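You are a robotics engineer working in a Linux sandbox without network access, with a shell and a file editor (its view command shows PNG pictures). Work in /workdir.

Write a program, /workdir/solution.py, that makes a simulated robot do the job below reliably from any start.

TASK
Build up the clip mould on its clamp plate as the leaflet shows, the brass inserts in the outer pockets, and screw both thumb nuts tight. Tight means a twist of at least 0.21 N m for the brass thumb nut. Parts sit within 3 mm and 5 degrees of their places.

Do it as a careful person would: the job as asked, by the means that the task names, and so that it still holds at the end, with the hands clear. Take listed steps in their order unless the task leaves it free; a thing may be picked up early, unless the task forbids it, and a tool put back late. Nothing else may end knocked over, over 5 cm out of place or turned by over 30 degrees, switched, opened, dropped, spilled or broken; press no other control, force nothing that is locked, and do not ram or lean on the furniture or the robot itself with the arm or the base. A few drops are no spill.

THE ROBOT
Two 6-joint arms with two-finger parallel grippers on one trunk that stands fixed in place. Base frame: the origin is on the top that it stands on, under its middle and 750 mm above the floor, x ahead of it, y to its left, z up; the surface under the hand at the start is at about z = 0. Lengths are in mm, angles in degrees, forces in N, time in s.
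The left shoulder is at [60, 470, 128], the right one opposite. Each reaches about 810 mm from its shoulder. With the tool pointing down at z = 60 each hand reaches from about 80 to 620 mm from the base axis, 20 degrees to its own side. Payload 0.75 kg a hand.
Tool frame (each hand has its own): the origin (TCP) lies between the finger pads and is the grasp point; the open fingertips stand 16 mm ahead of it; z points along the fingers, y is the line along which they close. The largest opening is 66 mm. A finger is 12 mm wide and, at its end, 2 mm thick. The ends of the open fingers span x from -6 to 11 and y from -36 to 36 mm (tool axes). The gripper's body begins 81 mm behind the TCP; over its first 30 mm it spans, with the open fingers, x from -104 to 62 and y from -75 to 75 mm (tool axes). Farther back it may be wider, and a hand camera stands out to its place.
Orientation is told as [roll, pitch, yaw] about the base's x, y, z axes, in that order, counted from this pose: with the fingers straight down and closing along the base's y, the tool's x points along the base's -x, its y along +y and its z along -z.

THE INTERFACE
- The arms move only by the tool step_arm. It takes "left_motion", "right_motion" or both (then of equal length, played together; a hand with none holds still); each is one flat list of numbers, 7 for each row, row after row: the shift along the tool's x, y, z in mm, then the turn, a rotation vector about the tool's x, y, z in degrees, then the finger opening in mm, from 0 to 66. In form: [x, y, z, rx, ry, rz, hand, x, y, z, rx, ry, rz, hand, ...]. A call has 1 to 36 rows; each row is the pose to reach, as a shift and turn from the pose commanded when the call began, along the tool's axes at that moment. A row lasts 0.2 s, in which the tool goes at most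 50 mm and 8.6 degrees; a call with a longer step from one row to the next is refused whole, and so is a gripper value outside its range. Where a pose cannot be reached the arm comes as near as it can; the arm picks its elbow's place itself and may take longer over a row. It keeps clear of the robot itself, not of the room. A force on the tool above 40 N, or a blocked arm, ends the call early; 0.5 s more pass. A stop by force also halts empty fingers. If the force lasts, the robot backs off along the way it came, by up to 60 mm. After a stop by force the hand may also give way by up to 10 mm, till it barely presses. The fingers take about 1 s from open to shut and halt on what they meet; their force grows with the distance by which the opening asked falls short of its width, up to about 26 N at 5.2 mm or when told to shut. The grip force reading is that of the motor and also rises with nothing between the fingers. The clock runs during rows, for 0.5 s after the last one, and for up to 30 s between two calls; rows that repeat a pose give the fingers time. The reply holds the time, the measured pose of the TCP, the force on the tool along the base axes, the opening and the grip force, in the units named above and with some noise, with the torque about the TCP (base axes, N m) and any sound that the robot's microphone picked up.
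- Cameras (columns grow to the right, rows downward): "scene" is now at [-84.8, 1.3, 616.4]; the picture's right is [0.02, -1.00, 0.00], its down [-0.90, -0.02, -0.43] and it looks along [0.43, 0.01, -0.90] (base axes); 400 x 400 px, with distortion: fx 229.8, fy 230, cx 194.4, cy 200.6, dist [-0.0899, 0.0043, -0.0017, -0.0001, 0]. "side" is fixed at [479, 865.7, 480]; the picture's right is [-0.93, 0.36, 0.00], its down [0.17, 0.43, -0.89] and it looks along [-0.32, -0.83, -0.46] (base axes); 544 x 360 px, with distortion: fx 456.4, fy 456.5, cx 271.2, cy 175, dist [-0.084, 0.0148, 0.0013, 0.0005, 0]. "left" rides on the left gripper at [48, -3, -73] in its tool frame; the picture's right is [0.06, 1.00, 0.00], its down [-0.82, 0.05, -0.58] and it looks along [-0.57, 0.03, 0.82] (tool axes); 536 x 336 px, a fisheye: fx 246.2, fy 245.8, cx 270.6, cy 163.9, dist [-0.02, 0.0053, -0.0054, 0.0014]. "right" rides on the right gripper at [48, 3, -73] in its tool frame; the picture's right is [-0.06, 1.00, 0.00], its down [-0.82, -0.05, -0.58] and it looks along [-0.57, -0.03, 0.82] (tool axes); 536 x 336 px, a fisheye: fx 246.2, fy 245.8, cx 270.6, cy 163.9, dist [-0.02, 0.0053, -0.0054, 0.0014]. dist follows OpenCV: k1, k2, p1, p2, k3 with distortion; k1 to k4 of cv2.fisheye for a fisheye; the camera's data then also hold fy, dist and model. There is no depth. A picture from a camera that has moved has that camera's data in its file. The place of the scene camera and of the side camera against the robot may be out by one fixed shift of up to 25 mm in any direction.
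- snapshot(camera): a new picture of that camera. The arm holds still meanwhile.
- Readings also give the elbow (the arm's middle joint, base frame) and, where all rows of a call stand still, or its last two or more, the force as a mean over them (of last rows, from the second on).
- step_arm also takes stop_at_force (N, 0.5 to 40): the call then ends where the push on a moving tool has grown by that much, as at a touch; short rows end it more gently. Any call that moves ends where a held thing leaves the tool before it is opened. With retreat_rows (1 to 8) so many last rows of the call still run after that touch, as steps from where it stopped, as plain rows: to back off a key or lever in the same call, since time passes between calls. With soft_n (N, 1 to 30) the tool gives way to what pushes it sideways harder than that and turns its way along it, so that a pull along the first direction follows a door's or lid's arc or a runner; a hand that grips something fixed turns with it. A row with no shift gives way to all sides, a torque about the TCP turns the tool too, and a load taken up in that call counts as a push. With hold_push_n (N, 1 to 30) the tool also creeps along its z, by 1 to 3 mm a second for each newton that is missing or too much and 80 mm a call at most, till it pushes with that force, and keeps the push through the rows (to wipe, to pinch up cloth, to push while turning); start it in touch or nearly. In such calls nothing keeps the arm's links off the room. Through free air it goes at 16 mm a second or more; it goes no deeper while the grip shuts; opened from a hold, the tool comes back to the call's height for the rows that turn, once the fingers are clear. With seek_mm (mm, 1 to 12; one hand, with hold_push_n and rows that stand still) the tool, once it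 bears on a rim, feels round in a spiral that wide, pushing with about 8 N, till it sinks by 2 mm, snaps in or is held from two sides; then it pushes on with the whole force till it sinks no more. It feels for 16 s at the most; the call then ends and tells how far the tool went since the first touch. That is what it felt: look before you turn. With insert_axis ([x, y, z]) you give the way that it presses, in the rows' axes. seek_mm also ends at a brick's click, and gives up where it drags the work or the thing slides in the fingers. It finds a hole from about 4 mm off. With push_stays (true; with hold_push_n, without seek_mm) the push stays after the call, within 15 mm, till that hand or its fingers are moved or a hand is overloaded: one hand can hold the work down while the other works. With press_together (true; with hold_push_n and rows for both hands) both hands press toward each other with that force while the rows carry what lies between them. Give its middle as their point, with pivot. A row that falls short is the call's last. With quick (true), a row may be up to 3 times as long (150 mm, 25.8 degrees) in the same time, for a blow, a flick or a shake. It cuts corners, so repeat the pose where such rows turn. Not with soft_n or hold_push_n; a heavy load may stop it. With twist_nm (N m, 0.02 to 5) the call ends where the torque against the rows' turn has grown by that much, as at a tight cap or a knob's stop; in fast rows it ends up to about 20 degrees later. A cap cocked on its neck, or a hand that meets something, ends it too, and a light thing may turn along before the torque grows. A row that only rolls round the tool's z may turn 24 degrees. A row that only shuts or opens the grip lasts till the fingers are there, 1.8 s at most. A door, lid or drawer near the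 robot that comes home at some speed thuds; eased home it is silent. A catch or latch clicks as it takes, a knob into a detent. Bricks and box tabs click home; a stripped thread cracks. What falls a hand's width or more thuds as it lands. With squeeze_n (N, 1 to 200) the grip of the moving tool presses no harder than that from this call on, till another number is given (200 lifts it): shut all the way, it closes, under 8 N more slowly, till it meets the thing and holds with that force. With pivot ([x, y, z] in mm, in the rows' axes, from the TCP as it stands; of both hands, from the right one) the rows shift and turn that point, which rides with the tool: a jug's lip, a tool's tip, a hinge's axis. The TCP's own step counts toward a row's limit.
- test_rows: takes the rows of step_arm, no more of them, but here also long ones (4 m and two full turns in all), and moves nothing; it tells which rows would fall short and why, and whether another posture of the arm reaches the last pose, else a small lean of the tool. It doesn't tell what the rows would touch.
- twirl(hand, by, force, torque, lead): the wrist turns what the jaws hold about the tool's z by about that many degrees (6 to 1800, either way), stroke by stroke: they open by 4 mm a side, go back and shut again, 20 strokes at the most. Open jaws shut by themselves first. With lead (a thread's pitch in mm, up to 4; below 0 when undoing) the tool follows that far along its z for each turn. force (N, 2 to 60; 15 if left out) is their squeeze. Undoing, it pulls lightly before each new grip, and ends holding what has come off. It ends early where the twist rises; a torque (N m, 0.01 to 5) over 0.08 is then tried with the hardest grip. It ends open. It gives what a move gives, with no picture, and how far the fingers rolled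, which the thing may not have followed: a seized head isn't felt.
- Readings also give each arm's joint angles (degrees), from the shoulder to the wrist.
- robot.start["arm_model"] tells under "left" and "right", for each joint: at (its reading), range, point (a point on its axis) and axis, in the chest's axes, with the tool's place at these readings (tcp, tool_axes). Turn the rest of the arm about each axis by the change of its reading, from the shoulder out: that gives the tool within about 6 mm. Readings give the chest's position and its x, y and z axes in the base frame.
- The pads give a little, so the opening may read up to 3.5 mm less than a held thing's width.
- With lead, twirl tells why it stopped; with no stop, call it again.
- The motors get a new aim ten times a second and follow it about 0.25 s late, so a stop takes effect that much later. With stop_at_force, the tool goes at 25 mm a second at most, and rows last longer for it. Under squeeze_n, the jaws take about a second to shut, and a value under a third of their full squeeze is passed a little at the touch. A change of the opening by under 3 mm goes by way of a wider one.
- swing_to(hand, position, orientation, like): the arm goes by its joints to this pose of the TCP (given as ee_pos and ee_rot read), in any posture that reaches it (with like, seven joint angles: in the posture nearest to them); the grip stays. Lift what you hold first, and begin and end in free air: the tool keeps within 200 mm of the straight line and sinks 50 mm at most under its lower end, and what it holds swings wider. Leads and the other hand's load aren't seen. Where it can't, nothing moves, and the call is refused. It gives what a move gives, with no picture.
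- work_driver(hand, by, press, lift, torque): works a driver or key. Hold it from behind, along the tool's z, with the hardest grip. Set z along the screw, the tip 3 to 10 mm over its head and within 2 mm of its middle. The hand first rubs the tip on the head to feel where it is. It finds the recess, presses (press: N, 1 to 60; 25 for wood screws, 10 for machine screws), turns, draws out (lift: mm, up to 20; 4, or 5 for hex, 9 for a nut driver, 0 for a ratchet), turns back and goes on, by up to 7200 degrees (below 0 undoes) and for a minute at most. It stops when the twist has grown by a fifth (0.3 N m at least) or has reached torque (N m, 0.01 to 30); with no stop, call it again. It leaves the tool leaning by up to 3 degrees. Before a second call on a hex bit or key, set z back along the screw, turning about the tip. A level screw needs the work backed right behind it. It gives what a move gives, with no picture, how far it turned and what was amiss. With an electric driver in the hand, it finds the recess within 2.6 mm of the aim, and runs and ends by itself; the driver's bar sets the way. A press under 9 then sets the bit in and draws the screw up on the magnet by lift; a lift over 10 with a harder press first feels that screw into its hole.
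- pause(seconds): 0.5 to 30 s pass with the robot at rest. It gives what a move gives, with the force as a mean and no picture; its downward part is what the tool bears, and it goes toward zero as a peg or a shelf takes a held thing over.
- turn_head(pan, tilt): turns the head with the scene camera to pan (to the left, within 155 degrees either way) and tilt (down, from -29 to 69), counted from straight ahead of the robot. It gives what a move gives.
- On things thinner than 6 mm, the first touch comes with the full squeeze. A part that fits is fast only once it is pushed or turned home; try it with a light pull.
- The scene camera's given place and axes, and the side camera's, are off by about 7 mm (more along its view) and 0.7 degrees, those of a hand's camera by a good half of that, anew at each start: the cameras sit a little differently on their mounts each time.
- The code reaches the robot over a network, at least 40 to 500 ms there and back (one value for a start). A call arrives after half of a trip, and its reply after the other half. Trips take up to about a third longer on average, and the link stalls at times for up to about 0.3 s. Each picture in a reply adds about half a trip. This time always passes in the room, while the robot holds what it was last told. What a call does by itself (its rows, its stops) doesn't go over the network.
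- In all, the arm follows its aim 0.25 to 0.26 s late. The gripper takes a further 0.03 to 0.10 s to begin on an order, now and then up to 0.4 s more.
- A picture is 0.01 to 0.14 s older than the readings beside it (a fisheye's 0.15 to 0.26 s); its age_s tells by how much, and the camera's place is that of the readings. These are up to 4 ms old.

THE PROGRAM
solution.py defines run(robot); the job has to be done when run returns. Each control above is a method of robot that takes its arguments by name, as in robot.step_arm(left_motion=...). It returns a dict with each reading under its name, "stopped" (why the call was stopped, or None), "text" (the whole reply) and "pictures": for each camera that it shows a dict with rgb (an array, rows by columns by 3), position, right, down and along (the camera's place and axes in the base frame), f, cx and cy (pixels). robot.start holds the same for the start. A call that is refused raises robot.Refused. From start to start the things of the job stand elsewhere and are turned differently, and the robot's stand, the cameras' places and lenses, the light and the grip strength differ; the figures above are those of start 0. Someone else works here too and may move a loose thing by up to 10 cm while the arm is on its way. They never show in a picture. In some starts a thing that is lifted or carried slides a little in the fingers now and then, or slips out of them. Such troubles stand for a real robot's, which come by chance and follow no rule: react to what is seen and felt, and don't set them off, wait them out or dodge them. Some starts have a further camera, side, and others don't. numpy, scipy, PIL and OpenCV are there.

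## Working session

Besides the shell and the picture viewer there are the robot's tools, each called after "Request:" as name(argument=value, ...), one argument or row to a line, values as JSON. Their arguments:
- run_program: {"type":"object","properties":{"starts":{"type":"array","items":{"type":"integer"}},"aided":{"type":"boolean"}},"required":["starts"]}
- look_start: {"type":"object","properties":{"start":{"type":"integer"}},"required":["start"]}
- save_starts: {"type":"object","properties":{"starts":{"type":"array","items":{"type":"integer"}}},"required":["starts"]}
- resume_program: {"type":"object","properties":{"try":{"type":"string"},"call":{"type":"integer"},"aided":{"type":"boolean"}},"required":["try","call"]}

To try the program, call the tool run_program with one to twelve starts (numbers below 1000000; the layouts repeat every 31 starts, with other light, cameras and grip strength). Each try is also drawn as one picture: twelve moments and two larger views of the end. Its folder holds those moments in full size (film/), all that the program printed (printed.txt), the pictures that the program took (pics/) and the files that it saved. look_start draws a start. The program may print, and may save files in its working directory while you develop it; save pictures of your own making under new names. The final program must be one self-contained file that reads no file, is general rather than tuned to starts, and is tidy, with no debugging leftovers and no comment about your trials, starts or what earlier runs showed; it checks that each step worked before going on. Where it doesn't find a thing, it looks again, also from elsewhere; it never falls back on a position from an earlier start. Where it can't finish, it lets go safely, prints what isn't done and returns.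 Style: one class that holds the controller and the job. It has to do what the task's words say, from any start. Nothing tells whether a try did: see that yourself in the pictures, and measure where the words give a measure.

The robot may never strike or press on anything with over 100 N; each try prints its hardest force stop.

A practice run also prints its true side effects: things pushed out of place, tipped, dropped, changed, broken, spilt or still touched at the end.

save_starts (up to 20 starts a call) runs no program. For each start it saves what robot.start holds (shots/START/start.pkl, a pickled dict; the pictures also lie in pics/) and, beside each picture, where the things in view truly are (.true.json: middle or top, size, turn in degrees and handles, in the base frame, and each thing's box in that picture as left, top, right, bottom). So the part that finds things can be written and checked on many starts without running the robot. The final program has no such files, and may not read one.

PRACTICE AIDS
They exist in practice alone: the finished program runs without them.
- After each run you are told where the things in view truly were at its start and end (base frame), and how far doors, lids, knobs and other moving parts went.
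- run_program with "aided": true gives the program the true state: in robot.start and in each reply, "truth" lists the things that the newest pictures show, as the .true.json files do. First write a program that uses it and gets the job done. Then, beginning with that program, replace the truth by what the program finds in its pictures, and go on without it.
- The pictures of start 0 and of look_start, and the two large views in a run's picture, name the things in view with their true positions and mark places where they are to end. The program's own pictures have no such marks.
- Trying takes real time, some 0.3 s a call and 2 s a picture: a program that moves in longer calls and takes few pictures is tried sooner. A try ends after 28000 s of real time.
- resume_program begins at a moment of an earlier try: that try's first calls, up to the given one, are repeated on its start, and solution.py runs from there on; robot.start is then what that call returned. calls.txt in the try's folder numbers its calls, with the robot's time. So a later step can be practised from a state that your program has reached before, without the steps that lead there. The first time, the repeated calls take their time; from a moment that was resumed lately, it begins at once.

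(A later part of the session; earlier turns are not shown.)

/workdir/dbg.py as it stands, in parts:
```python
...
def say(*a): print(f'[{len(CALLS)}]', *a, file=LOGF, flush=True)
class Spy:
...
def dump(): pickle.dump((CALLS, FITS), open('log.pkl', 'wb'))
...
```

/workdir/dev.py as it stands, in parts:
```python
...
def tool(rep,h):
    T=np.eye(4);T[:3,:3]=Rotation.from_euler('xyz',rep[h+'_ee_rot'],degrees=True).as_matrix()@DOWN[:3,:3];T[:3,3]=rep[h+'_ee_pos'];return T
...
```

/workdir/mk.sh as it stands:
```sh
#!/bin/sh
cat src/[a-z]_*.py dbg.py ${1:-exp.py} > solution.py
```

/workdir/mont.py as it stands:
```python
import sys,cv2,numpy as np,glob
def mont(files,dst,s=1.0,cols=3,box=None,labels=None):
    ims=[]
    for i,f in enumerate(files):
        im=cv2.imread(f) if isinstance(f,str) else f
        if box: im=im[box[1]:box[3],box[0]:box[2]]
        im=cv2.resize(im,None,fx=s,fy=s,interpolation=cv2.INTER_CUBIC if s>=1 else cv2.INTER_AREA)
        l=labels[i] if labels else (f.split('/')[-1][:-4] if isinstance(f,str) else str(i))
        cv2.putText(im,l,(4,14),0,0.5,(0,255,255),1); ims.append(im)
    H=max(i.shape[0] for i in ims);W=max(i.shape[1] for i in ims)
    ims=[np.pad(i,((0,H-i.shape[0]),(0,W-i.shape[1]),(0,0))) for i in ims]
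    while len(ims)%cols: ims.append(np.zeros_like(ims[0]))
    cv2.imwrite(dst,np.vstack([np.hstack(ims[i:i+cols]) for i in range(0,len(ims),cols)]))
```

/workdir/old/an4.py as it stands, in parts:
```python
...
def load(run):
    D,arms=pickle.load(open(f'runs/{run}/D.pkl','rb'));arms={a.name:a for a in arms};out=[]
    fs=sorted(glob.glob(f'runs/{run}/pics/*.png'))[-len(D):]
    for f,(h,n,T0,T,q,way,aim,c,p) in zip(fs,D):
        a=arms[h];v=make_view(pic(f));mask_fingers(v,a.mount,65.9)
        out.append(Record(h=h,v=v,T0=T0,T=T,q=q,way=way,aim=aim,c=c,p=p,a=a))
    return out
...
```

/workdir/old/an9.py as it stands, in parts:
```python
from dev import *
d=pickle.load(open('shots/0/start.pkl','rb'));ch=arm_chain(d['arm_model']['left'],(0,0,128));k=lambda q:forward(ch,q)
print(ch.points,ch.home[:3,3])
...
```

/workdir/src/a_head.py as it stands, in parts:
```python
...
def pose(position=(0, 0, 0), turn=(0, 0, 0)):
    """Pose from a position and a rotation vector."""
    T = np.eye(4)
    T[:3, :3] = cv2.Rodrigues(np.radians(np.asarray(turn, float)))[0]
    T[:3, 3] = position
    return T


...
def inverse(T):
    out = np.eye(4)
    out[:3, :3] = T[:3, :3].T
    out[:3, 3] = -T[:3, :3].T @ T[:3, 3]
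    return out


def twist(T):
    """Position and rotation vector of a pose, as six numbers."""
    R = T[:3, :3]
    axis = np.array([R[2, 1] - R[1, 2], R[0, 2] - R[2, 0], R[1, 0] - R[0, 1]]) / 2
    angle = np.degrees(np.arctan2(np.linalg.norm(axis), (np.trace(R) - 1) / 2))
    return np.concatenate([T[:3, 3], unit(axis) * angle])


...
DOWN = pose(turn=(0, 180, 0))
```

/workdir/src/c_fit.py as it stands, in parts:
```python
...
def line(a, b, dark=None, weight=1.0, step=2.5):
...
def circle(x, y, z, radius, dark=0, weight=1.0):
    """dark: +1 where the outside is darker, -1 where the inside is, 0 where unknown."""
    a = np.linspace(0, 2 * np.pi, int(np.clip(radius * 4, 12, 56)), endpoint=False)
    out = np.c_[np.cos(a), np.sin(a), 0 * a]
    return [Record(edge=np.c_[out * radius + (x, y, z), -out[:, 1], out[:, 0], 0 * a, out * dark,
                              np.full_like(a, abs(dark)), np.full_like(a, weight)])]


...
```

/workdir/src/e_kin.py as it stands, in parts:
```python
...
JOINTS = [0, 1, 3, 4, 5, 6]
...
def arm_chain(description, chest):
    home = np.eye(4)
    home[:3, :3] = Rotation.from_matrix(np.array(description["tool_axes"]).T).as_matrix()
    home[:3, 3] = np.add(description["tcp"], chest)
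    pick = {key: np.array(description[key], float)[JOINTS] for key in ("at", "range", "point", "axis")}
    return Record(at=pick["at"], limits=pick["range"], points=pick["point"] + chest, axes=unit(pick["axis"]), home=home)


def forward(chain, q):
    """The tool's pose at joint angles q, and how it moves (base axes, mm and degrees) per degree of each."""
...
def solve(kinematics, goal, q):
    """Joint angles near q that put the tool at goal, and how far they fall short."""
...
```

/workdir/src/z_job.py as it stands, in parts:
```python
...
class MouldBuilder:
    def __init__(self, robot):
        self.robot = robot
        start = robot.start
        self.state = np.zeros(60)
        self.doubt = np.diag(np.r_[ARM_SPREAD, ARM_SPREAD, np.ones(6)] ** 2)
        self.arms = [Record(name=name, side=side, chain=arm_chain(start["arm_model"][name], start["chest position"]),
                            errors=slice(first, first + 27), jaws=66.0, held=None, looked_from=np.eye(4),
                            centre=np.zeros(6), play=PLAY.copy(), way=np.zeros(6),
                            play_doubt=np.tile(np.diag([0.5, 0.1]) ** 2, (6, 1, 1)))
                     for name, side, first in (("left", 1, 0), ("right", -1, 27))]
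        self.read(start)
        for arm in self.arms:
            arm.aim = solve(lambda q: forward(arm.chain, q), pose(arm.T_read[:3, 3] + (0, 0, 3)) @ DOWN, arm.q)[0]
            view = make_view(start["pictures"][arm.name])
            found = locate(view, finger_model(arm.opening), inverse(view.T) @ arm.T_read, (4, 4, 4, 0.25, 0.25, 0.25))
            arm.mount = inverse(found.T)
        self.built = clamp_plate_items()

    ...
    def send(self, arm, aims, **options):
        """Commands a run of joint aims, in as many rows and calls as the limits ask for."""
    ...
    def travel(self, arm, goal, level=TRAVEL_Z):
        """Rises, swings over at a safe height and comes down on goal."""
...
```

View /workdir/runs/012_start0/film.png

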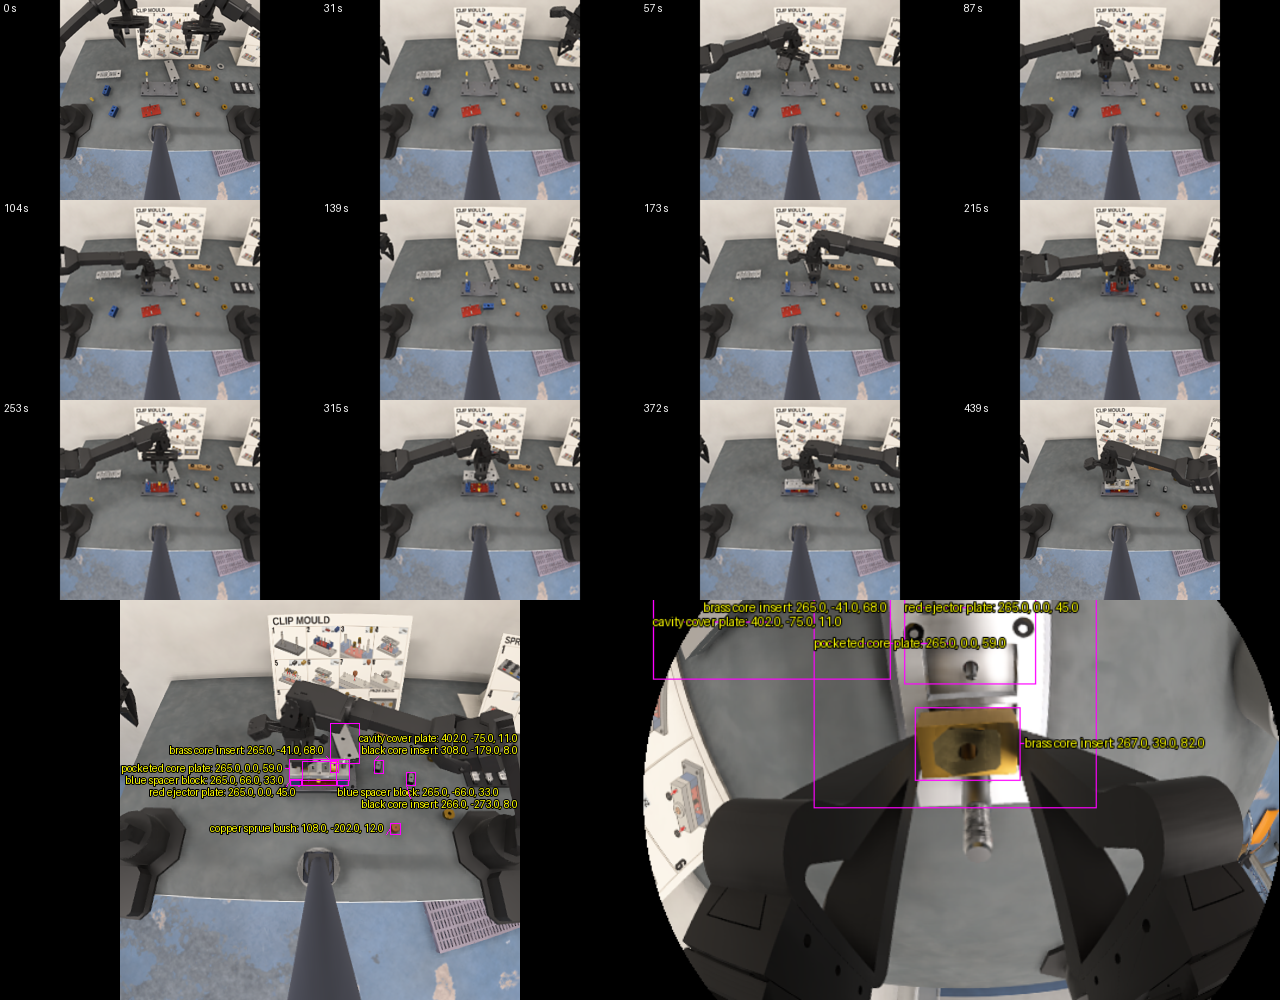

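```bash
cd /workdir; cat > jl.py <<'E'
# joint log: python jl.py RUN from to
from dev import *
run=glob.glob(f'/workdir/runs/{sys.argv[1]}*')[0]
CALLS,FITS=pickle.load(open(run+'/log.pkl','rb'))
for i in range(int(sys.argv[2]),int(sys.argv[3])+1):
    n,kw,rep=CALLS[i-1]
    if n!='step_arm': print(i,n); continue
    h='left' if 'left_motion' in kw else 'right'
    m=np.reshape(kw[h+'_motion'],(-1,7)); q=np.array(rep[h+'_joint angles'])[JOINTS]
    x=rep.get('_x')
    print(i,len(m),m[-1][:6],'q',q,'pos',np.array(rep[h+'_ee_pos']),'F',np.array(rep[h+'_force']), *( [] if x is None else ['\n      aim-q',x[0]-q,'c',x[1],'p',x[2],'w',x[3]]))
E
python jl.py 012 186 206
```

```text
186 7 [ 2.23 -1.51 86.99 -0.16  0.18 -0.13] q [ 46.8   6.7 119.5   0.7  53.7 -61.6] pos [ 288.7 -223.2   42.1] F [-0.7  1.3  3.9]
187 snapshot
188 4 [-2.16  0.77 13.99 -0.19  0.08 -0.08] q [ 46.8   8.6 120.2   0.7  51.3 -61.6] pos [ 289.3 -222.8   28.1] F [-0.1  0.8  4. ]
189 2 [0. 0. 0. 0. 0. 0.] q [ 46.9   8.7 120.2   0.7  51.3 -61.5] pos [ 288.9 -222.7   27.7] F [-1.9 -2.3  6.4]
190 6 [ -3.55  -5.26 -47.06   2.25  -1.29  -0.08] q [ 46.9   4.8 117.7   0.7  57.5 -61.5] pos [ 289.4 -222.2   60.7] F [ 0.7  0.7 -7. ]
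191 snapshot
192 23 [-259.32  -56.11  -31.27   -1.68    2.61   19.43] q [ 68.4  46.4  40.1  -0.3  94.5 -20.3] pos [265.2  44.9 110.6] F [-1.9 -6.9 -0.4]
193 snapshot
194 4 [  5.79  -0.29 -11.5    0.14  -1.57  -0.16] q [ 68.3  45.6  43.8   0.   92.3 -20.4] pos [263.6  41.2  98.7] F [ 9.2 24.2 -0.2]
195 snapshot
196 1 [-0.24 -0.83 -8.7   0.37 -0.96 -0.05] q [ 68.   44.5  44.2   0.3  92.2 -20.7] pos [264.6  39.8 107.1] F [ 7.4 18.3  0. ]
197 1 [-2.14  1.56  0.01  0.14 -0.39 -0.23] q [ 68.   44.3  44.7   0.2  91.7 -20.9] pos [265.1  40.1 107. ] F [ 8.1 17.5  1. ]
198 1 [-1.57  0.46  0.    0.13 -0.35  0.2 ] q [ 68.1  44.3  44.4   0.2  91.9 -20.9] pos [264.2  41.  108.7] F [ 0.  -2.4 -6.6]
199 1 [-0.39 -0.15 -0.    0.04 -0.11  0.12] q [ 68.2  44.2  43.7   0.1  92.1 -20.8] pos [264.7  42.2 112.5] F [-1.5 -4.9 -6.5]
200 1 [ 1.62  0.44 26.92 -0.97  2.61  0.14] q [ 68.2  44.3  45.2   0.3  90.9 -20.6] pos [263.6  41.7 104.4] F [-3.7 -5.3  0.1]
201 4 [  0.45  -2.73 -21.04   1.18  -2.8   -0.11] q [ 68.1  44.3  45.8   0.3  90.2 -20.7] pos [264.7  41.9 101.4] F [ 5.3 15.   0.6]
202 5 [-0.07 -0.05  6.    0.   -0.    0.01] q [ 68.1  44.2  46.7   0.2  88.9 -20.7] pos [265.4  42.8  97.1] F [ 7.  16.3  1.9]
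203 30 [ 0.16  1.36  0.   -0.12  0.15  0.  ] q [ 68.1  43.8  47.4   0.2  88.6 -20.8] pos [265.1  41.3  96.6] F [ 7.2 17.9  2. ]
204 30 [0. 0. 0. 0. 0. 0.] q [ 68.   43.6  47.    0.3  89.3 -20.8] pos [265.6  40.7 101.1] F [ 2.2  3.7 -2.1]
205 30 [0. 0. 0. 0. 0. 0.] q [ 67.9  43.4  47.    0.1  89.1 -20.7] pos [267.1  40.8 103. ] F [ 5.2 10.9  1.8]
206 snapshot
```

```bash
cd /workdir; cat > sid.py <<'E'
from dev import *
import matplotlib; matplotlib.use('Agg'); import matplotlib.pyplot as plt
st=pickle.load(open('shots/0/start.pkl','rb'))
C=pickle.load(open('runs/011_start0/log.pkl','rb'))[0][:43]+pickle.load(open('runs/012_start0/log.pkl','rb'))[0]
fig,ax=plt.subplots(2,4,figsize=(16,8))
for r,h in enumerate(('left','right')):
    c=arm_chain(st['arm_model'][h],st['chest position'])
    T=pose(np.array(st[h+'_ee_pos'])+(0,0,3))@DOWN; q0=np.array(st[h+'_joint angles'])[JOINTS]; aim=q0.copy();D=[]
    for n,kw,rep in C:
        if h+'_motion' not in kw: continue
        m=np.reshape(kw[h+'_motion'],(-1,7))
        for row in m: aim=solve(lambda q:forward(c,q),T@pose(row[:3],row[3:6]),aim)[0]
        T=T@pose(m[-1,:3],m[-1,3:6]); q=np.array(rep[h+'_joint angles'])[JOINTS]
        D.append(np.r_[q,aim-q,q-q0,np.hypot(*(np.array(rep[h+'_ee_pos'][:2])-c.points[0,:2]))]);q0=q
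    D=np.array(D)
    for k,j in enumerate((0,1,2,4)):
        mv=D[:,12+j]; 
        for s,col in ((mv>0.3,'r'),(mv<-0.3,'b'),(abs(mv)<=0.3,'0.7')): ax[r,k].plot(D[s,18],D[s,6+j],'.',color=col)
        ax[r,k].set_title(f'{h} j{j}');ax[r,k].grid()
plt.tight_layout();plt.savefig('v/a.png',dpi=80)
E
python sid.py
```

```text
Traceback (most recent call last):
  File "/workdir/sid.py", line 2, in <module>
    import matplotlib; matplotlib.use('Agg'); import matplotlib.pyplot as plt
    ^^^^^^^^^^^^^^^^^
ModuleNotFoundError: No module named 'matplotlib'
```

View /workdir/v/a.png

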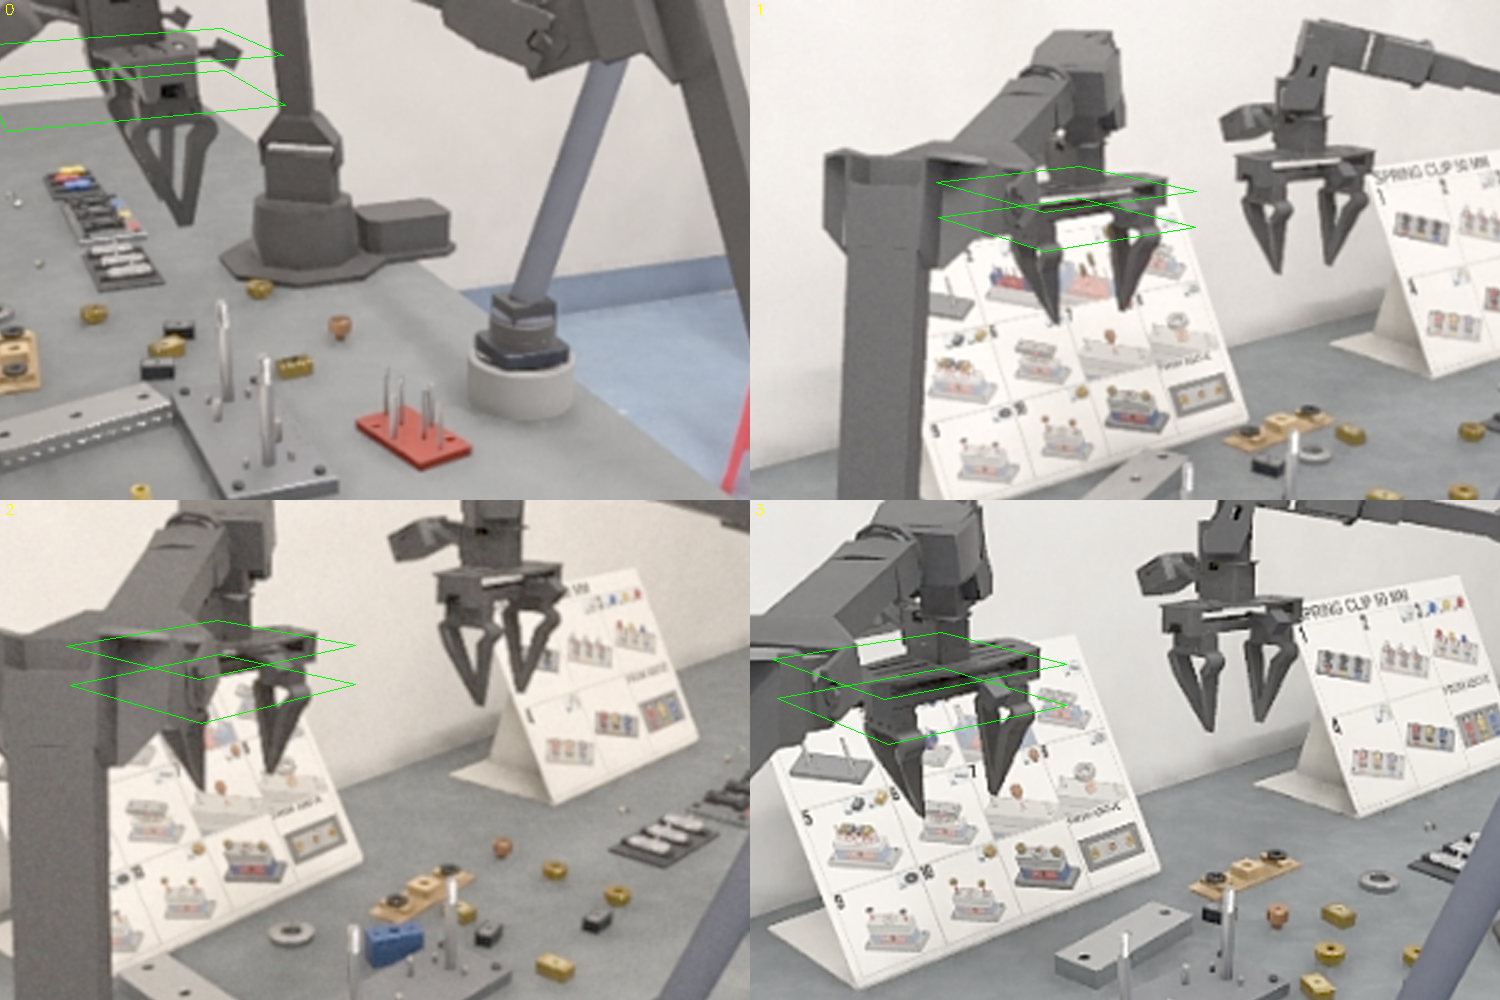

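```bash
cd /workdir; cat > plot.py <<'E'
import cv2,numpy as np
class Ax:
    def __init__(s,title=''): s.title=title;s.d=[]
    def plot(s,x,y,color=(0,0,0),line=False): s.d.append((np.asarray(x,float),np.asarray(y,float),color,line))
    def render(s,w,h):
        im=np.full((h,w,3),255,np.uint8)
        if not sum(len(d[0]) for d in s.d): return im
        X=np.concatenate([d[0] for d in s.d]);Y=np.concatenate([d[1] for d in s.d])
        x0,x1,y0,y1=X.min(),X.max()+1e-9,Y.min(),Y.max()+1e-9
        f=lambda x,y:(int(40+(x-x0)/(x1-x0)*(w-50)),int(h-20-(y-y0)/(y1-y0)*(h-40)))
        def ticks(a,b):
            st=10**np.floor(np.log10((b-a)/3));st*=[k for k in (1,2,5,10) if (b-a)/(st*k)<8][0];return np.arange(np.ceil(a/st)*st,b,st)
        for t in ticks(x0,x1): cv2.line(im,f(t,y0),f(t,y1),(220,220,220));cv2.putText(im,f'{t:g}',(f(t,y0)[0]-10,h-5),0,.35,(0,0,0))
        for t in ticks(y0,y1): cv2.line(im,f(x0,t),f(x1,t),(220,220,220));cv2.putText(im,f'{round(t,5):g}',(2,f(x0,t)[1]+4),0,.35,(0,0,0))
        for x,y,c,l in s.d:
            p=[f(a,b) for a,b in zip(x,y)]
            for i,q in enumerate(p):
                cv2.circle(im,q,2,c,-1)
                if l and i: cv2.line(im,p[i-1],q,c)
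        cv2.putText(im,s.title,(45,13),0,.45,(0,0,0));return im
def show(rows,w=350,h=300,f='/workdir/v/a.png'): cv2.imwrite(f,np.vstack([np.hstack([a.render(w,h) for a in r]) for r in rows]))
E
sed -i 's/^import matplotlib.*/from plot import */; s/^fig,ax=.*/ax=np.array([[Ax() for _ in range(4)] for _ in range(2)])/; s/,.r.),(mv<-0.3,.b.),(abs(mv)<=0.3,.0.7.))/,(0,0,255)),(mv<-0.3,(255,0,0)),(abs(mv)<=0.3,(180,180,180)))/; s/,.\..,color=col/,col/; s/ax\[r,k\].set_title.*/ax[r,k].title=f"{h} j{j}"/; s/^plt.tight.*/show(ax)/' sid.py; python sid.py
```

```text
(no output)
```

View /workdir/v/a.png

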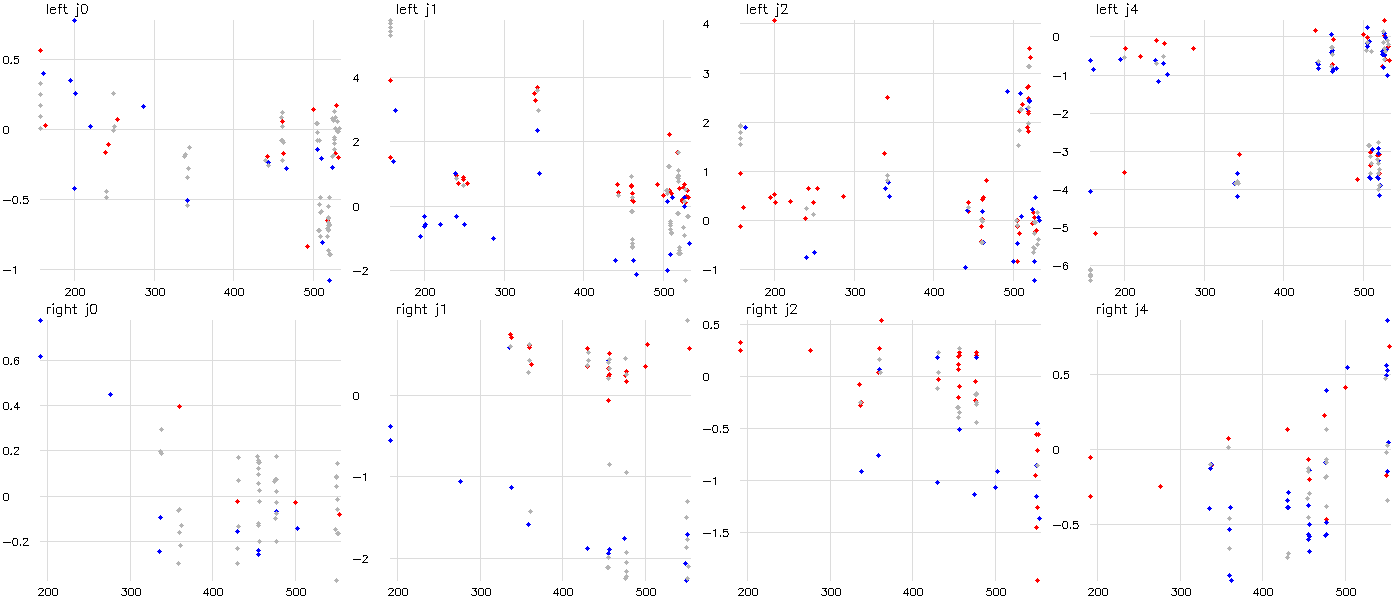

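```bash
cd /workdir; cat > sid.py <<'E'
from dev import *
from plot import *
from scipy.optimize import least_squares
st=pickle.load(open('shots/0/start.pkl','rb'))
C1=pickle.load(open('runs/011_start0/log.pkl','rb'))[0][:43];C2=pickle.load(open('runs/012_start0/log.pkl','rb'))[0]
ax=np.array([[Ax() for _ in range(6)] for _ in range(2)])
for r,h in enumerate(('left','right')):
    C=C1+(C2[:94] if h=='left' else C2)
    c=arm_chain(st['arm_model'][h],st['chest position'])
    T=pose(np.array(st[h+'_ee_pos'])+(0,0,3))@DOWN; q0=np.array(st[h+'_joint angles'])[JOINTS]; aim=q0.copy();D=[];way=np.zeros(6)
    for n,kw,rep in C:
        if h+'_motion' not in kw: continue
        m=np.reshape(kw[h+'_motion'],(-1,7))
        for row in m:
            a=solve(lambda q:forward(c,q),T@pose(row[:3],row[3:6]),aim)[0];way=np.where(abs(a-aim)>0.03,np.sign(a-aim),way);aim=a
        T=T@pose(m[-1,:3],m[-1,3:6]); q=np.array(rep[h+'_joint angles'])[JOINTS]
        if len(m)!=30 and abs(rep[h+'_force'][2])<30: D.append((q,T,q-q0,way,aim))
        q0=q
    q=np.array([d[0] for d in D]);mv=np.array([d[2] for d in D]);way=np.array([d[3] for d in D]);use=abs(mv)>0.25
    l2=np.sin(np.radians(q[:,1]+q[:,2]+11));l1=0.55*np.sin(np.radians(q[:,1]+11))+0.45*l2
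    def res(x,full=False):
        aim=np.array([solve(lambda q:forward(c,q),pose(x[:3])@d[1],d[4])[0] for d in D])
        pr=way*x[3:9]; pr[:,1]+=x[9]+x[10]*l1+way[:,1]*x[11]*l1; pr[:,2]+=x[12]+x[13]*l2+way[:,2]*x[14]*l2;pr[:,4]+=x[15];pr[:,3]+=x[16]
        return (aim-q,pr) if full else np.r_[(aim-q-pr)[use],x[[9,12,14]]*.3]
    f=least_squares(res,np.zeros(17),loss='soft_l1',f_scale=.1,diff_step=None,x_scale=1,jac=lambda x:np.array([(res(x+e*.05)-res(x-e*.05))/.1 for e in np.eye(17)]).T,max_nfev=12)
    print(h,f.x);e,pr=res(f.x,True);print((np.where(use,e-pr,np.nan)**2).__array__().T.__class__,np.sqrt(np.nanmedian(np.where(use,e-pr,np.nan)**2,0))*1.48)
    for j in range(6):
        for s,col in ((use[:,j]&(way[:,j]>0),(0,0,255)),(use[:,j]&(way[:,j]<0),(255,0,0))): ax[r,j].plot(l1[s],e[s,j],col)
        ax[r,j].title=f'{h} j{j}'
show(ax,260,330)
E
python sid.py
```

```text
left [-0.83  1.43  0.8   0.11  0.48  0.84  0.05  0.24  0.16  0.48 -2.19  0.85 -0.48  0.72 -0.55 -0.31  0.1 ]
<class 'numpy.ndarray'> [0.14 0.2  0.23 0.37 0.27 0.28]
right [-1.29 -2.05  0.08  0.08  0.45  0.73 -0.04  0.21  0.15  0.55 -2.59  0.99 -0.24  0.61 -0.44 -0.36  0.15]
<class 'numpy.ndarray'> [0.18 0.11 0.32 0.11 0.29 0.19]
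```

View /workdir/v/a.png

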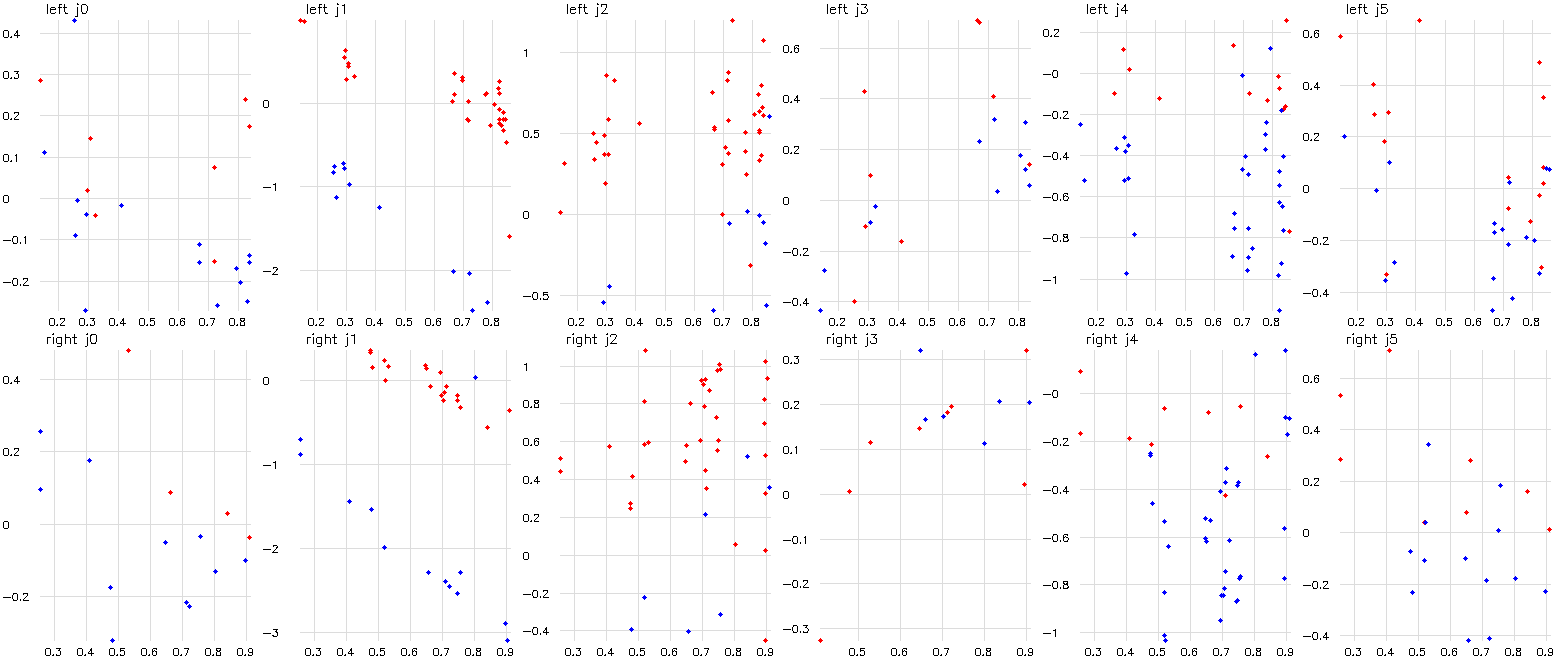

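```bash
cd /workdir; cat > sid2.py <<'E'
from dev import *
st=pickle.load(open('shots/0/start.pkl','rb'))
C1=pickle.load(open('runs/011_start0/log.pkl','rb'))[0][:43];C2=pickle.load(open('runs/012_start0/log.pkl','rb'))[0]
h='right';c=arm_chain(st['arm_model'][h],st['chest position'])
T=pose(np.array(st[h+'_ee_pos'])+(-1.3,-2,3))@DOWN; q0=np.array(st[h+'_joint angles'])[JOINTS]; aim=q0.copy()
for i,(n,kw,rep) in enumerate(C1+C2):
    if h+'_motion' not in kw: continue
    m=np.reshape(kw[h+'_motion'],(-1,7));a0=aim
    for row in m: aim=solve(lambda q:forward(c,q),T@pose(row[:3],row[3:6]),aim)[0]
    T=T@pose(m[-1,:3],m[-1,3:6]); q=np.array(rep[h+'_joint angles'])[JOINTS]
    s=[1,2,4]
    if i-42>153 : print(i-42,len(m),'daim',(aim-a0)[s],'dq',(q-q0)[s],'aim-q',(aim-q)[s],'q',q[s], 'model err',twist(inverse(forward(c,q)[0])@tool(rep,h))[:3])
    q0=q
E
python sid2.py
```

```text
155 18 daim [ 36.98  -6.13 -28.37] dq [ 36.1  -6.2 -27.9] aim-q [ 0.17  0.6  -0.65] q [  4.2 105.8  71.1] model err [-0.25  0.07 -0.17]
157 7 daim [  6.54   8.18 -15.49] dq [  6.7   7.7 -15.1] aim-q [ 0.01  1.08 -1.04] q [ 10.9 113.5  56. ] model err [-0.12 -0.01  0.21]
159 1 daim [-0.    0.    0.78] dq [ 0.1  0.5 -0.1] aim-q [-0.09  0.58 -0.16] q [ 11.  114.   55.9] model err [-0.07 -0.22 -0.46]
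160 1 daim [-1.81 -0.01 -1.09] dq [-0.1  0.  -0.7] aim-q [-1.8   0.58 -0.55] q [ 10.9 114.   55.2] model err [0.12 0.16 0.05]
161 4 daim [ 3.05  1.13 -2.28] dq [ 1.   0.9 -1.8] aim-q [ 0.25  0.81 -1.02] q [ 11.9 114.9  53.4] model err [-0.58  0.12  0.23]
162 1 daim [ 0.22  0.   -0.12] dq [ 0.2  0.1 -0.3] aim-q [ 0.27  0.71 -0.85] q [ 12.1 115.   53.1] model err [-0.54  0.05  0.06]
163 2 daim [0. 0. 0.] dq [ 0.2  0.  -0.2] aim-q [ 0.07  0.71 -0.65] q [ 12.3 115.   52.9] model err [ 0.2  -0.06 -0.01]
164 7 daim [-4.85 -2.93  5.87] dq [-2.8 -2.   5.3] aim-q [-1.97 -0.22 -0.08] q [  9.5 113.   58.2] model err [-0.11 -0.09 -0.16]
166 16 daim [ 19.06 -37.5   21.6 ] dq [ 17.4 -38.7  22.3] aim-q [-0.32  0.98 -0.78] q [26.9 74.3 80.5] model err [-0.2   0.4   0.44]
168 4 daim [-2.09  1.23 -1.6 ] dq [ 0.   1.2 -1.6] aim-q [-2.41  1.01 -0.78] q [26.9 75.5 78.9] model err [ 0.2  -0.19  0.35]
170 1 daim [-0.12 -0.    0.  ] dq [ 0.   0.4 -0.4] aim-q [-2.53  0.61 -0.38] q [26.9 75.9 78.5] model err [0.05 0.03 0.01]
171 1 daim [-0.17 -0.    0.  ] dq [0. 0. 0.] aim-q [-2.7   0.61 -0.38] q [26.9 75.9 78.5] model err [ 0.15  0.03 -0.19]
172 1 daim [-0.12 -0.    0.  ] dq [-0.1  0.   0.1] aim-q [-2.72  0.61 -0.48] q [26.8 75.9 78.6] model err [ 0.31 -0.37  0.45]
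173 1 daim [-0.12 -0.   -0.29] dq [-0.2  0.  -0.1] aim-q [-2.64  0.6  -0.67] q [26.6 75.9 78.5] model err [ 0.41 -0.18  0.41]
174 1 daim [-0.18 -0.    0.  ] dq [-0.3  0.1 -0.2] aim-q [-2.53  0.5  -0.47] q [26.3 76.  78.3] model err [ 0.03 -0.22 -0.01]
175 5 daim [ 2.7   1.05 -1.13] dq [ 0.4  1.  -1.2] aim-q [-0.23  0.55 -0.39] q [26.7 77.  77.1] model err [-0.3   0.77  0.35]
176 5 daim [ 0.31  0.67 -0.98] dq [ 0.1  0.5 -0.5] aim-q [-0.02  0.72 -0.88] q [26.8 77.5 76.6] model err [-0.43  0.27 -0.03]
177 30 daim [ 0.   -0.    0.27] dq [ 0.2  0.2 -0.7] aim-q [-0.22  0.52  0.09] q [27.  77.7 75.9] model err [0.24 0.34 0.28]
178 4 daim [ 0.44  0.85 -1.56] dq [ 0.4  0.4 -0.6] aim-q [-0.17  0.97 -0.87] q [27.4 78.1 75.3] model err [ 0.1  -0.35 -0.39]
180 2 daim [-1.34 -0.64  0.61] dq [-0.1  0.  -0.1] aim-q [-1.42  0.33 -0.17] q [27.3 78.1 75.2] model err [ 0.47 -0.18  0.44]
181 2 daim [0. 0. 0.] dq [0.  0.  0.2] aim-q [-1.42  0.33 -0.37] q [27.3 78.1 75.4] model err [ 0.04 -0.37  0.35]
182 8 daim [-3.56 -9.04 11.4 ] dq [-2.7 -8.4 11.1] aim-q [-2.28 -0.31 -0.07] q [24.6 69.7 86.5] model err [ 0.04  0.12 -0.27]
184 14 daim [-23.46  41.93 -16.61] dq [-25.9  41.2 -16.2] aim-q [ 0.16  0.42 -0.47] q [ -1.3 110.9  70.3] model err [-0.38  0.27  0.12]
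186 7 daim [  8.21   8.43 -16.4 ] dq [  8.    8.6 -16.6] aim-q [ 0.37  0.25 -0.27] q [  6.7 119.5  53.7] model err [-0.2   0.28 -0.01]
188 4 daim [ 1.87  0.73 -2.39] dq [ 1.9  0.7 -2.4] aim-q [ 0.34  0.27 -0.27] q [  8.6 120.2  51.3] model err [-0.16  0.15 -0.09]
189 2 daim [0. 0. 0.] dq [0.1 0.  0. ] aim-q [ 0.24  0.27 -0.27] q [  8.7 120.2  51.3] model err [ 0.05  0.06 -0.28]
190 6 daim [-5.67 -3.17  6.24] dq [-3.9 -2.5  6.2] aim-q [-1.53 -0.39 -0.23] q [  4.8 117.7  57.5] model err [ 0.08 -0.27  0.34]
192 23 daim [ 42.78 -76.86  37.12] dq [ 41.6 -77.6  37. ] aim-q [-0.35  0.35 -0.11] q [46.4 40.1 94.5] model err [ 0.   -0.14 -0.3 ]
194 4 daim [-3.53  4.28 -2.27] dq [-0.8  3.7 -2.2] aim-q [-3.07  0.93 -0.18] q [45.6 43.8 92.3] model err [-0.18 -0.16  0.06]
196 1 daim [-0.9  -0.01 -0.11] dq [-1.1  0.4 -0.1] aim-q [-2.88  0.52 -0.19] q [44.5 44.2 92.2] model err [0.05 0.34 0.16]
197 1 daim [ 0.   -0.   -0.42] dq [-0.2  0.5 -0.5] aim-q [-2.68  0.02 -0.11] q [44.3 44.7 91.7] model err [-0.26  0.22 -0.44]
198 1 daim [ 0.   -0.   -0.37] dq [ 0.  -0.3  0.2] aim-q [-2.68  0.32 -0.68] q [44.3 44.4 91.9] model err [-0.5   0.35 -0.58]
199 1 daim [ 0.   -0.   -0.12] dq [-0.1 -0.7  0.2] aim-q [-2.58  1.02 -1.  ] q [44.2 43.7 92.1] model err [ 0.06 -0.11  0.24]
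200 1 daim [ 2.79  0.03 -0.02] dq [ 0.1  1.5 -1.2] aim-q [ 0.11 -0.46  0.18] q [44.3 45.2 90.9] model err [-0.02  0.01 -0.47]
201 4 daim [-3.13  1.75 -1.66] dq [ 0.   0.6 -0.7] aim-q [-3.02  0.69 -0.78] q [44.3 45.8 90.2] model err [-0.24 -0.06 -0.61]
202 5 daim [ 0.07  1.03 -1.09] dq [-0.1  0.9 -1.3] aim-q [-2.86  0.82 -0.57] q [44.2 46.7 88.9] model err [ 0.03  0.08 -0.06]
203 30 daim [ 0.   -0.    0.18] dq [-0.4  0.7 -0.3] aim-q [-2.46  0.12 -0.09] q [43.8 47.4 88.6] model err [ 0.38 -0.09  0.62]
204 30 daim [ 0. -0.  0.] dq [-0.2 -0.4  0.7] aim-q [-2.26  0.51 -0.79] q [43.6 47.  89.3] model err [-0.1  -0.35  0.14]
205 30 daim [ 0. -0.  0.] dq [-0.2  0.  -0.2] aim-q [-2.06  0.51 -0.59] q [43.4 47.  89.1] model err [-0.09 -0.02  0.16]
```

```bash
cd /workdir; cat > sid2.py <<'E'
from dev import *
from plot import *
st=pickle.load(open('shots/0/start.pkl','rb'))
C1=pickle.load(open('runs/011_start0/log.pkl','rb'))[0][:43];C2=pickle.load(open('runs/012_start0/log.pkl','rb'))[0]
h='right';c=arm_chain(st['arm_model'][h],st['chest position'])
T=pose(np.array(st[h+'_ee_pos'])+(-1.3,-2,3))@DOWN; q0=np.array(st[h+'_joint angles'])[JOINTS]; aim=q0.copy();D=[]
for i,(n,kw,rep) in enumerate(C1+C2):
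    if h+'_motion' not in kw: continue
    m=np.reshape(kw[h+'_motion'],(-1,7));a0=aim
    for row in m: aim=solve(lambda q:forward(c,q),T@pose(row[:3],row[3:6]),aim)[0]
    T=T@pose(m[-1,:3],m[-1,3:6]); q=np.array(rep[h+'_joint angles'])[JOINTS]
    J=forward(c,q)[1];tau=-(np.degrees(J[:3]).T@np.array(rep[h+'_force'])/1000+J[3:].T@np.array(rep[h+'_ft_torque']))
    s=[1,2,4];D.append(np.r_[aim-q,tau])
    if i-42>185 : print(i-42,len(m),'daim',(aim-a0)[s],'dq',(q-q0)[s],'aim-q',(aim-q)[s],'tau',tau)
    q0=q
D=np.array(D);ax=np.array([[Ax() for _ in range(3)] for _ in range(2)])
for j in range(6): ax.flat[j].plot(D[:,j],D[:,6+j])
show(ax,400,330)
E
python sid2.py
```

```text
186 7 daim [  8.21   8.43 -16.4 ] dq [  8.    8.6 -16.6] aim-q [ 0.37  0.25 -0.27] tau [-0.42  1.15  0.92 -0.26 -0.1  -0.05]
188 4 daim [ 1.87  0.73 -2.39] dq [ 1.9  0.7 -2.4] aim-q [ 0.34  0.27 -0.27] tau [-0.2   1.17  0.9  -0.11 -0.13 -0.01]
189 2 daim [0. 0. 0.] dq [0.1 0.  0. ] aim-q [ 0.24  0.27 -0.27] tau [ 0.07  1.9   0.38 -0.   -0.56 -0.01]
190 6 daim [-5.67 -3.17  6.24] dq [-3.9 -2.5  6.2] aim-q [-1.53 -0.39 -0.23] tau [ 0.06 -2.1  -1.22 -0.06  0.39 -0.05]
192 23 daim [ 42.78 -76.86  37.12] dq [ 41.6 -77.6  37. ] aim-q [-0.35  0.35 -0.11] tau [ 0.43 -0.19 -1.25  0.07 -1.26  0.01]
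194 4 daim [-3.53  4.28 -2.27] dq [-0.8  3.7 -2.2] aim-q [-3.07  0.93 -0.18] tau [-0.19  0.58  4.97 -0.08  5.11 -0.03]
196 1 daim [-0.9  -0.01 -0.11] dq [-1.1  0.4 -0.1] aim-q [-2.88  0.52 -0.19] tau [ 0.07  0.52  3.92 -0.01  4.06 -0.05]
197 1 daim [ 0.   -0.   -0.42] dq [-0.2  0.5 -0.5] aim-q [-2.68  0.02 -0.11] tau [ 0.57  0.78  3.86  0.18  3.66 -0.03]
198 1 daim [ 0.   -0.   -0.37] dq [ 0.  -0.3  0.2] aim-q [-2.68  0.32 -0.68] tau [ 0.49 -3.48 -2.2   0.15 -0.24  0.  ]
199 1 daim [ 0.   -0.   -0.12] dq [-0.1 -0.7  0.2] aim-q [-2.58  1.02 -1.  ] tau [ 0.2  -3.48 -2.73  0.02 -0.84  0.03]
200 1 daim [ 2.79  0.03 -0.02] dq [ 0.1  1.5 -1.2] aim-q [ 0.11 -0.46  0.18] tau [-0.84  0.03 -1.09 -0.22 -1.13  0.03]
201 4 daim [-3.13  1.75 -1.66] dq [ 0.   0.6 -0.7] aim-q [-3.02  0.69 -0.78] tau [-0.37  0.56  3.16 -0.15  2.97  0.01]
202 5 daim [ 0.07  1.03 -1.09] dq [-0.1  0.9 -1.3] aim-q [-2.86  0.82 -0.57] tau [ 0.25  1.4   4.    0.03  3.34 -0.01]
203 30 daim [ 0.   -0.    0.18] dq [-0.4  0.7 -0.3] aim-q [-2.46  0.12 -0.09] tau [ 0.01  1.48  4.36  0.08  3.64 -0.  ]
204 30 daim [ 0. -0.  0.] dq [-0.2 -0.4  0.7] aim-q [-2.26  0.51 -0.79] tau [ 0.34 -1.2   0.07  0.11  0.69  0.02]
205 30 daim [ 0. -0.  0.] dq [-0.2  0.  -0.2] aim-q [-2.06  0.51 -0.59] tau [0.35 1.08 2.77 0.13 2.2  0.05]
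```

View /workdir/v/a.png

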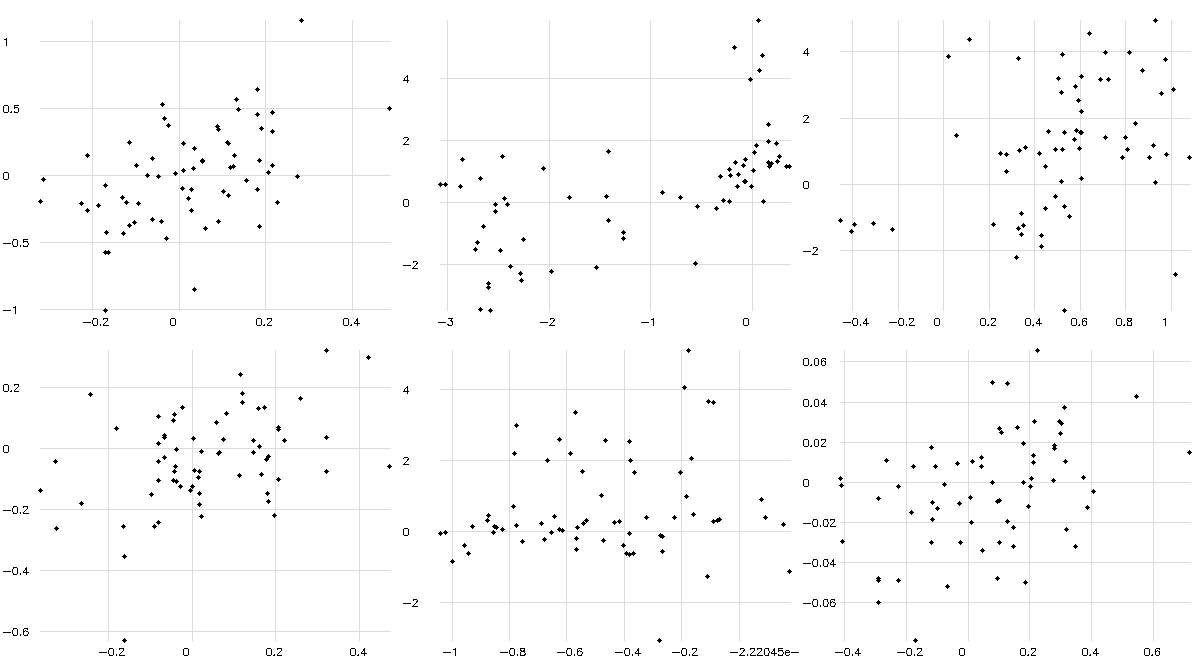

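```bash
cd /workdir; cat > exp2.py <<'E'
def run(robot):
    b=MouldBuilder(Spy(robot));L,R=b.arms
    b.travel(L,pose((250,420,260))@DOWN)
    b.travel(R,pose((265,25,170))@DOWN)
    def show(tag): say(tag,'aim-q',R.aim-R.q,'q',R.q,'F',np.array(b.reply['right_force']))
    show('start')
    for i in range(6): b.send(R,[R.aim]);show('still1')
    for i in range(3): b.send(R,[R.aim]*10);show('still10')
    for i in range(8): b.send(R,[R.aim+(0,0,0,0,-.2,0)]);show('pitch')
    for i in range(4): b.send(R,[R.aim+(0,0,0,0,.2,0)]*4);show('pitch+hold')
    for i in range(4): b.send(R,[R.aim+(0,(-1)**i*2,0,0,0,0)]);show('shoulder')
    for i in range(4): b.send(R,[R.aim+(0,(-1)**i*2,0,0,0,0)]*4);show('shoulder hold')
    for i in range(8): b.send(R,[R.aim+(0,0,.3,0,0,0)]);show('elbow')
    for i in range(4): b.send(R,[R.aim+(0,0,0,0,0,(-1)**i*5)]);show('roll')
    dump()
E
./mk.sh exp2.py
```

```text
(no output)
```

Request:
run_program(
  starts=[0],
)

```text
start 0: the program ran to its end; ended at 50 s after 43 calls; force stops 0; side effects: none; picture: runs/013_start0/film.png
truly, at the start (base frame, mm): blue spacer block middle [246.0, 312.0, 17.0], turned 83.0 degrees; yellow return spring middle [374.0, 81.0, 12.0], turned 87.0 degrees; thick black washer middle [442.0, -217.0, 16.0], turned -94.0 degrees; blue spacer block middle [117.0, 246.0, 17.0], turned 73.0 degrees; yellow return spring middle [192.0, 393.0, 12.0], turned -96.0 degrees; thick black washer middle [436.0, -320.0, 16.0], turned -94.0 degrees; red ejector plate middle [129.0, 45.0, 29.0], turned 103.0 degrees; pocketed core plate middle [368.0, 326.0, 9.0], turned -86.0 degrees; brass core insert middle [181.0, -133.0, 8.0], turned -84.0 degrees; black core insert middle [308.0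, -179.0, 8.0], turned -106.0 degrees; black core insert middle [266.0, -273.0, 8.0], turned -105.0 degrees; brass core insert middle [290.0, -225.0, 8.0], turned -70.0 degrees; cavity cover plate middle [402.0, -75.0, 11.0], turned -166.0 degrees; copper sprue bush middle [108.0, -202.0, 12.0], turned -5.0 degrees; steel locating ring middle [450.0, -414.0, 5.0], turned 18.0 degrees; brass thumb nut middle [344.0, -357.0, 9.0], turned -36.0 degrees
truly, at the end (base frame, mm): blue spacer block middle [246.0, 312.0, 17.0], turned 83.0 degrees; yellow return spring middle [374.0, 81.0, 12.0], turned 87.0 degrees; thick black washer middle [442.0, -217.0, 16.0], turned -94.0 degrees; blue spacer block middle [117.0, 246.0, 17.0], turned 73.0 degrees; yellow return spring middle [192.0, 393.0, 12.0], turned -96.0 degrees; thick black washer middle [436.0, -320.0, 16.0], turned -94.0 degrees; red ejector plate middle [129.0, 45.0, 29.0], turned 103.0 degrees; pocketed core plate middle [368.0, 326.0, 9.0], turned -86.0 degrees; brass core insert middle [181.0, -133.0, 8.0], turned -84.0 degrees; black core insert middle [308.0, -179.0, 8.0], turned -106.0 degrees; black core insert middle [266.0, -273.0, 8.0], turned -105.0 degrees; brass core insert middle [290.0, -225.0, 8.0], turned -70.0 degrees; cavity cover plate middle [402.0, -75.0, 11.0], turned -166.0 degrees; copper sprue bush middle [108.0, -202.0, 12.0], turned -5.0 degrees; steel locating ring middle [450.0, -414.0, 5.0], turned 18.0 degrees; brass thumb nut middle [344.0, -357.0, 9.0], turned -36.0 degrees
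```

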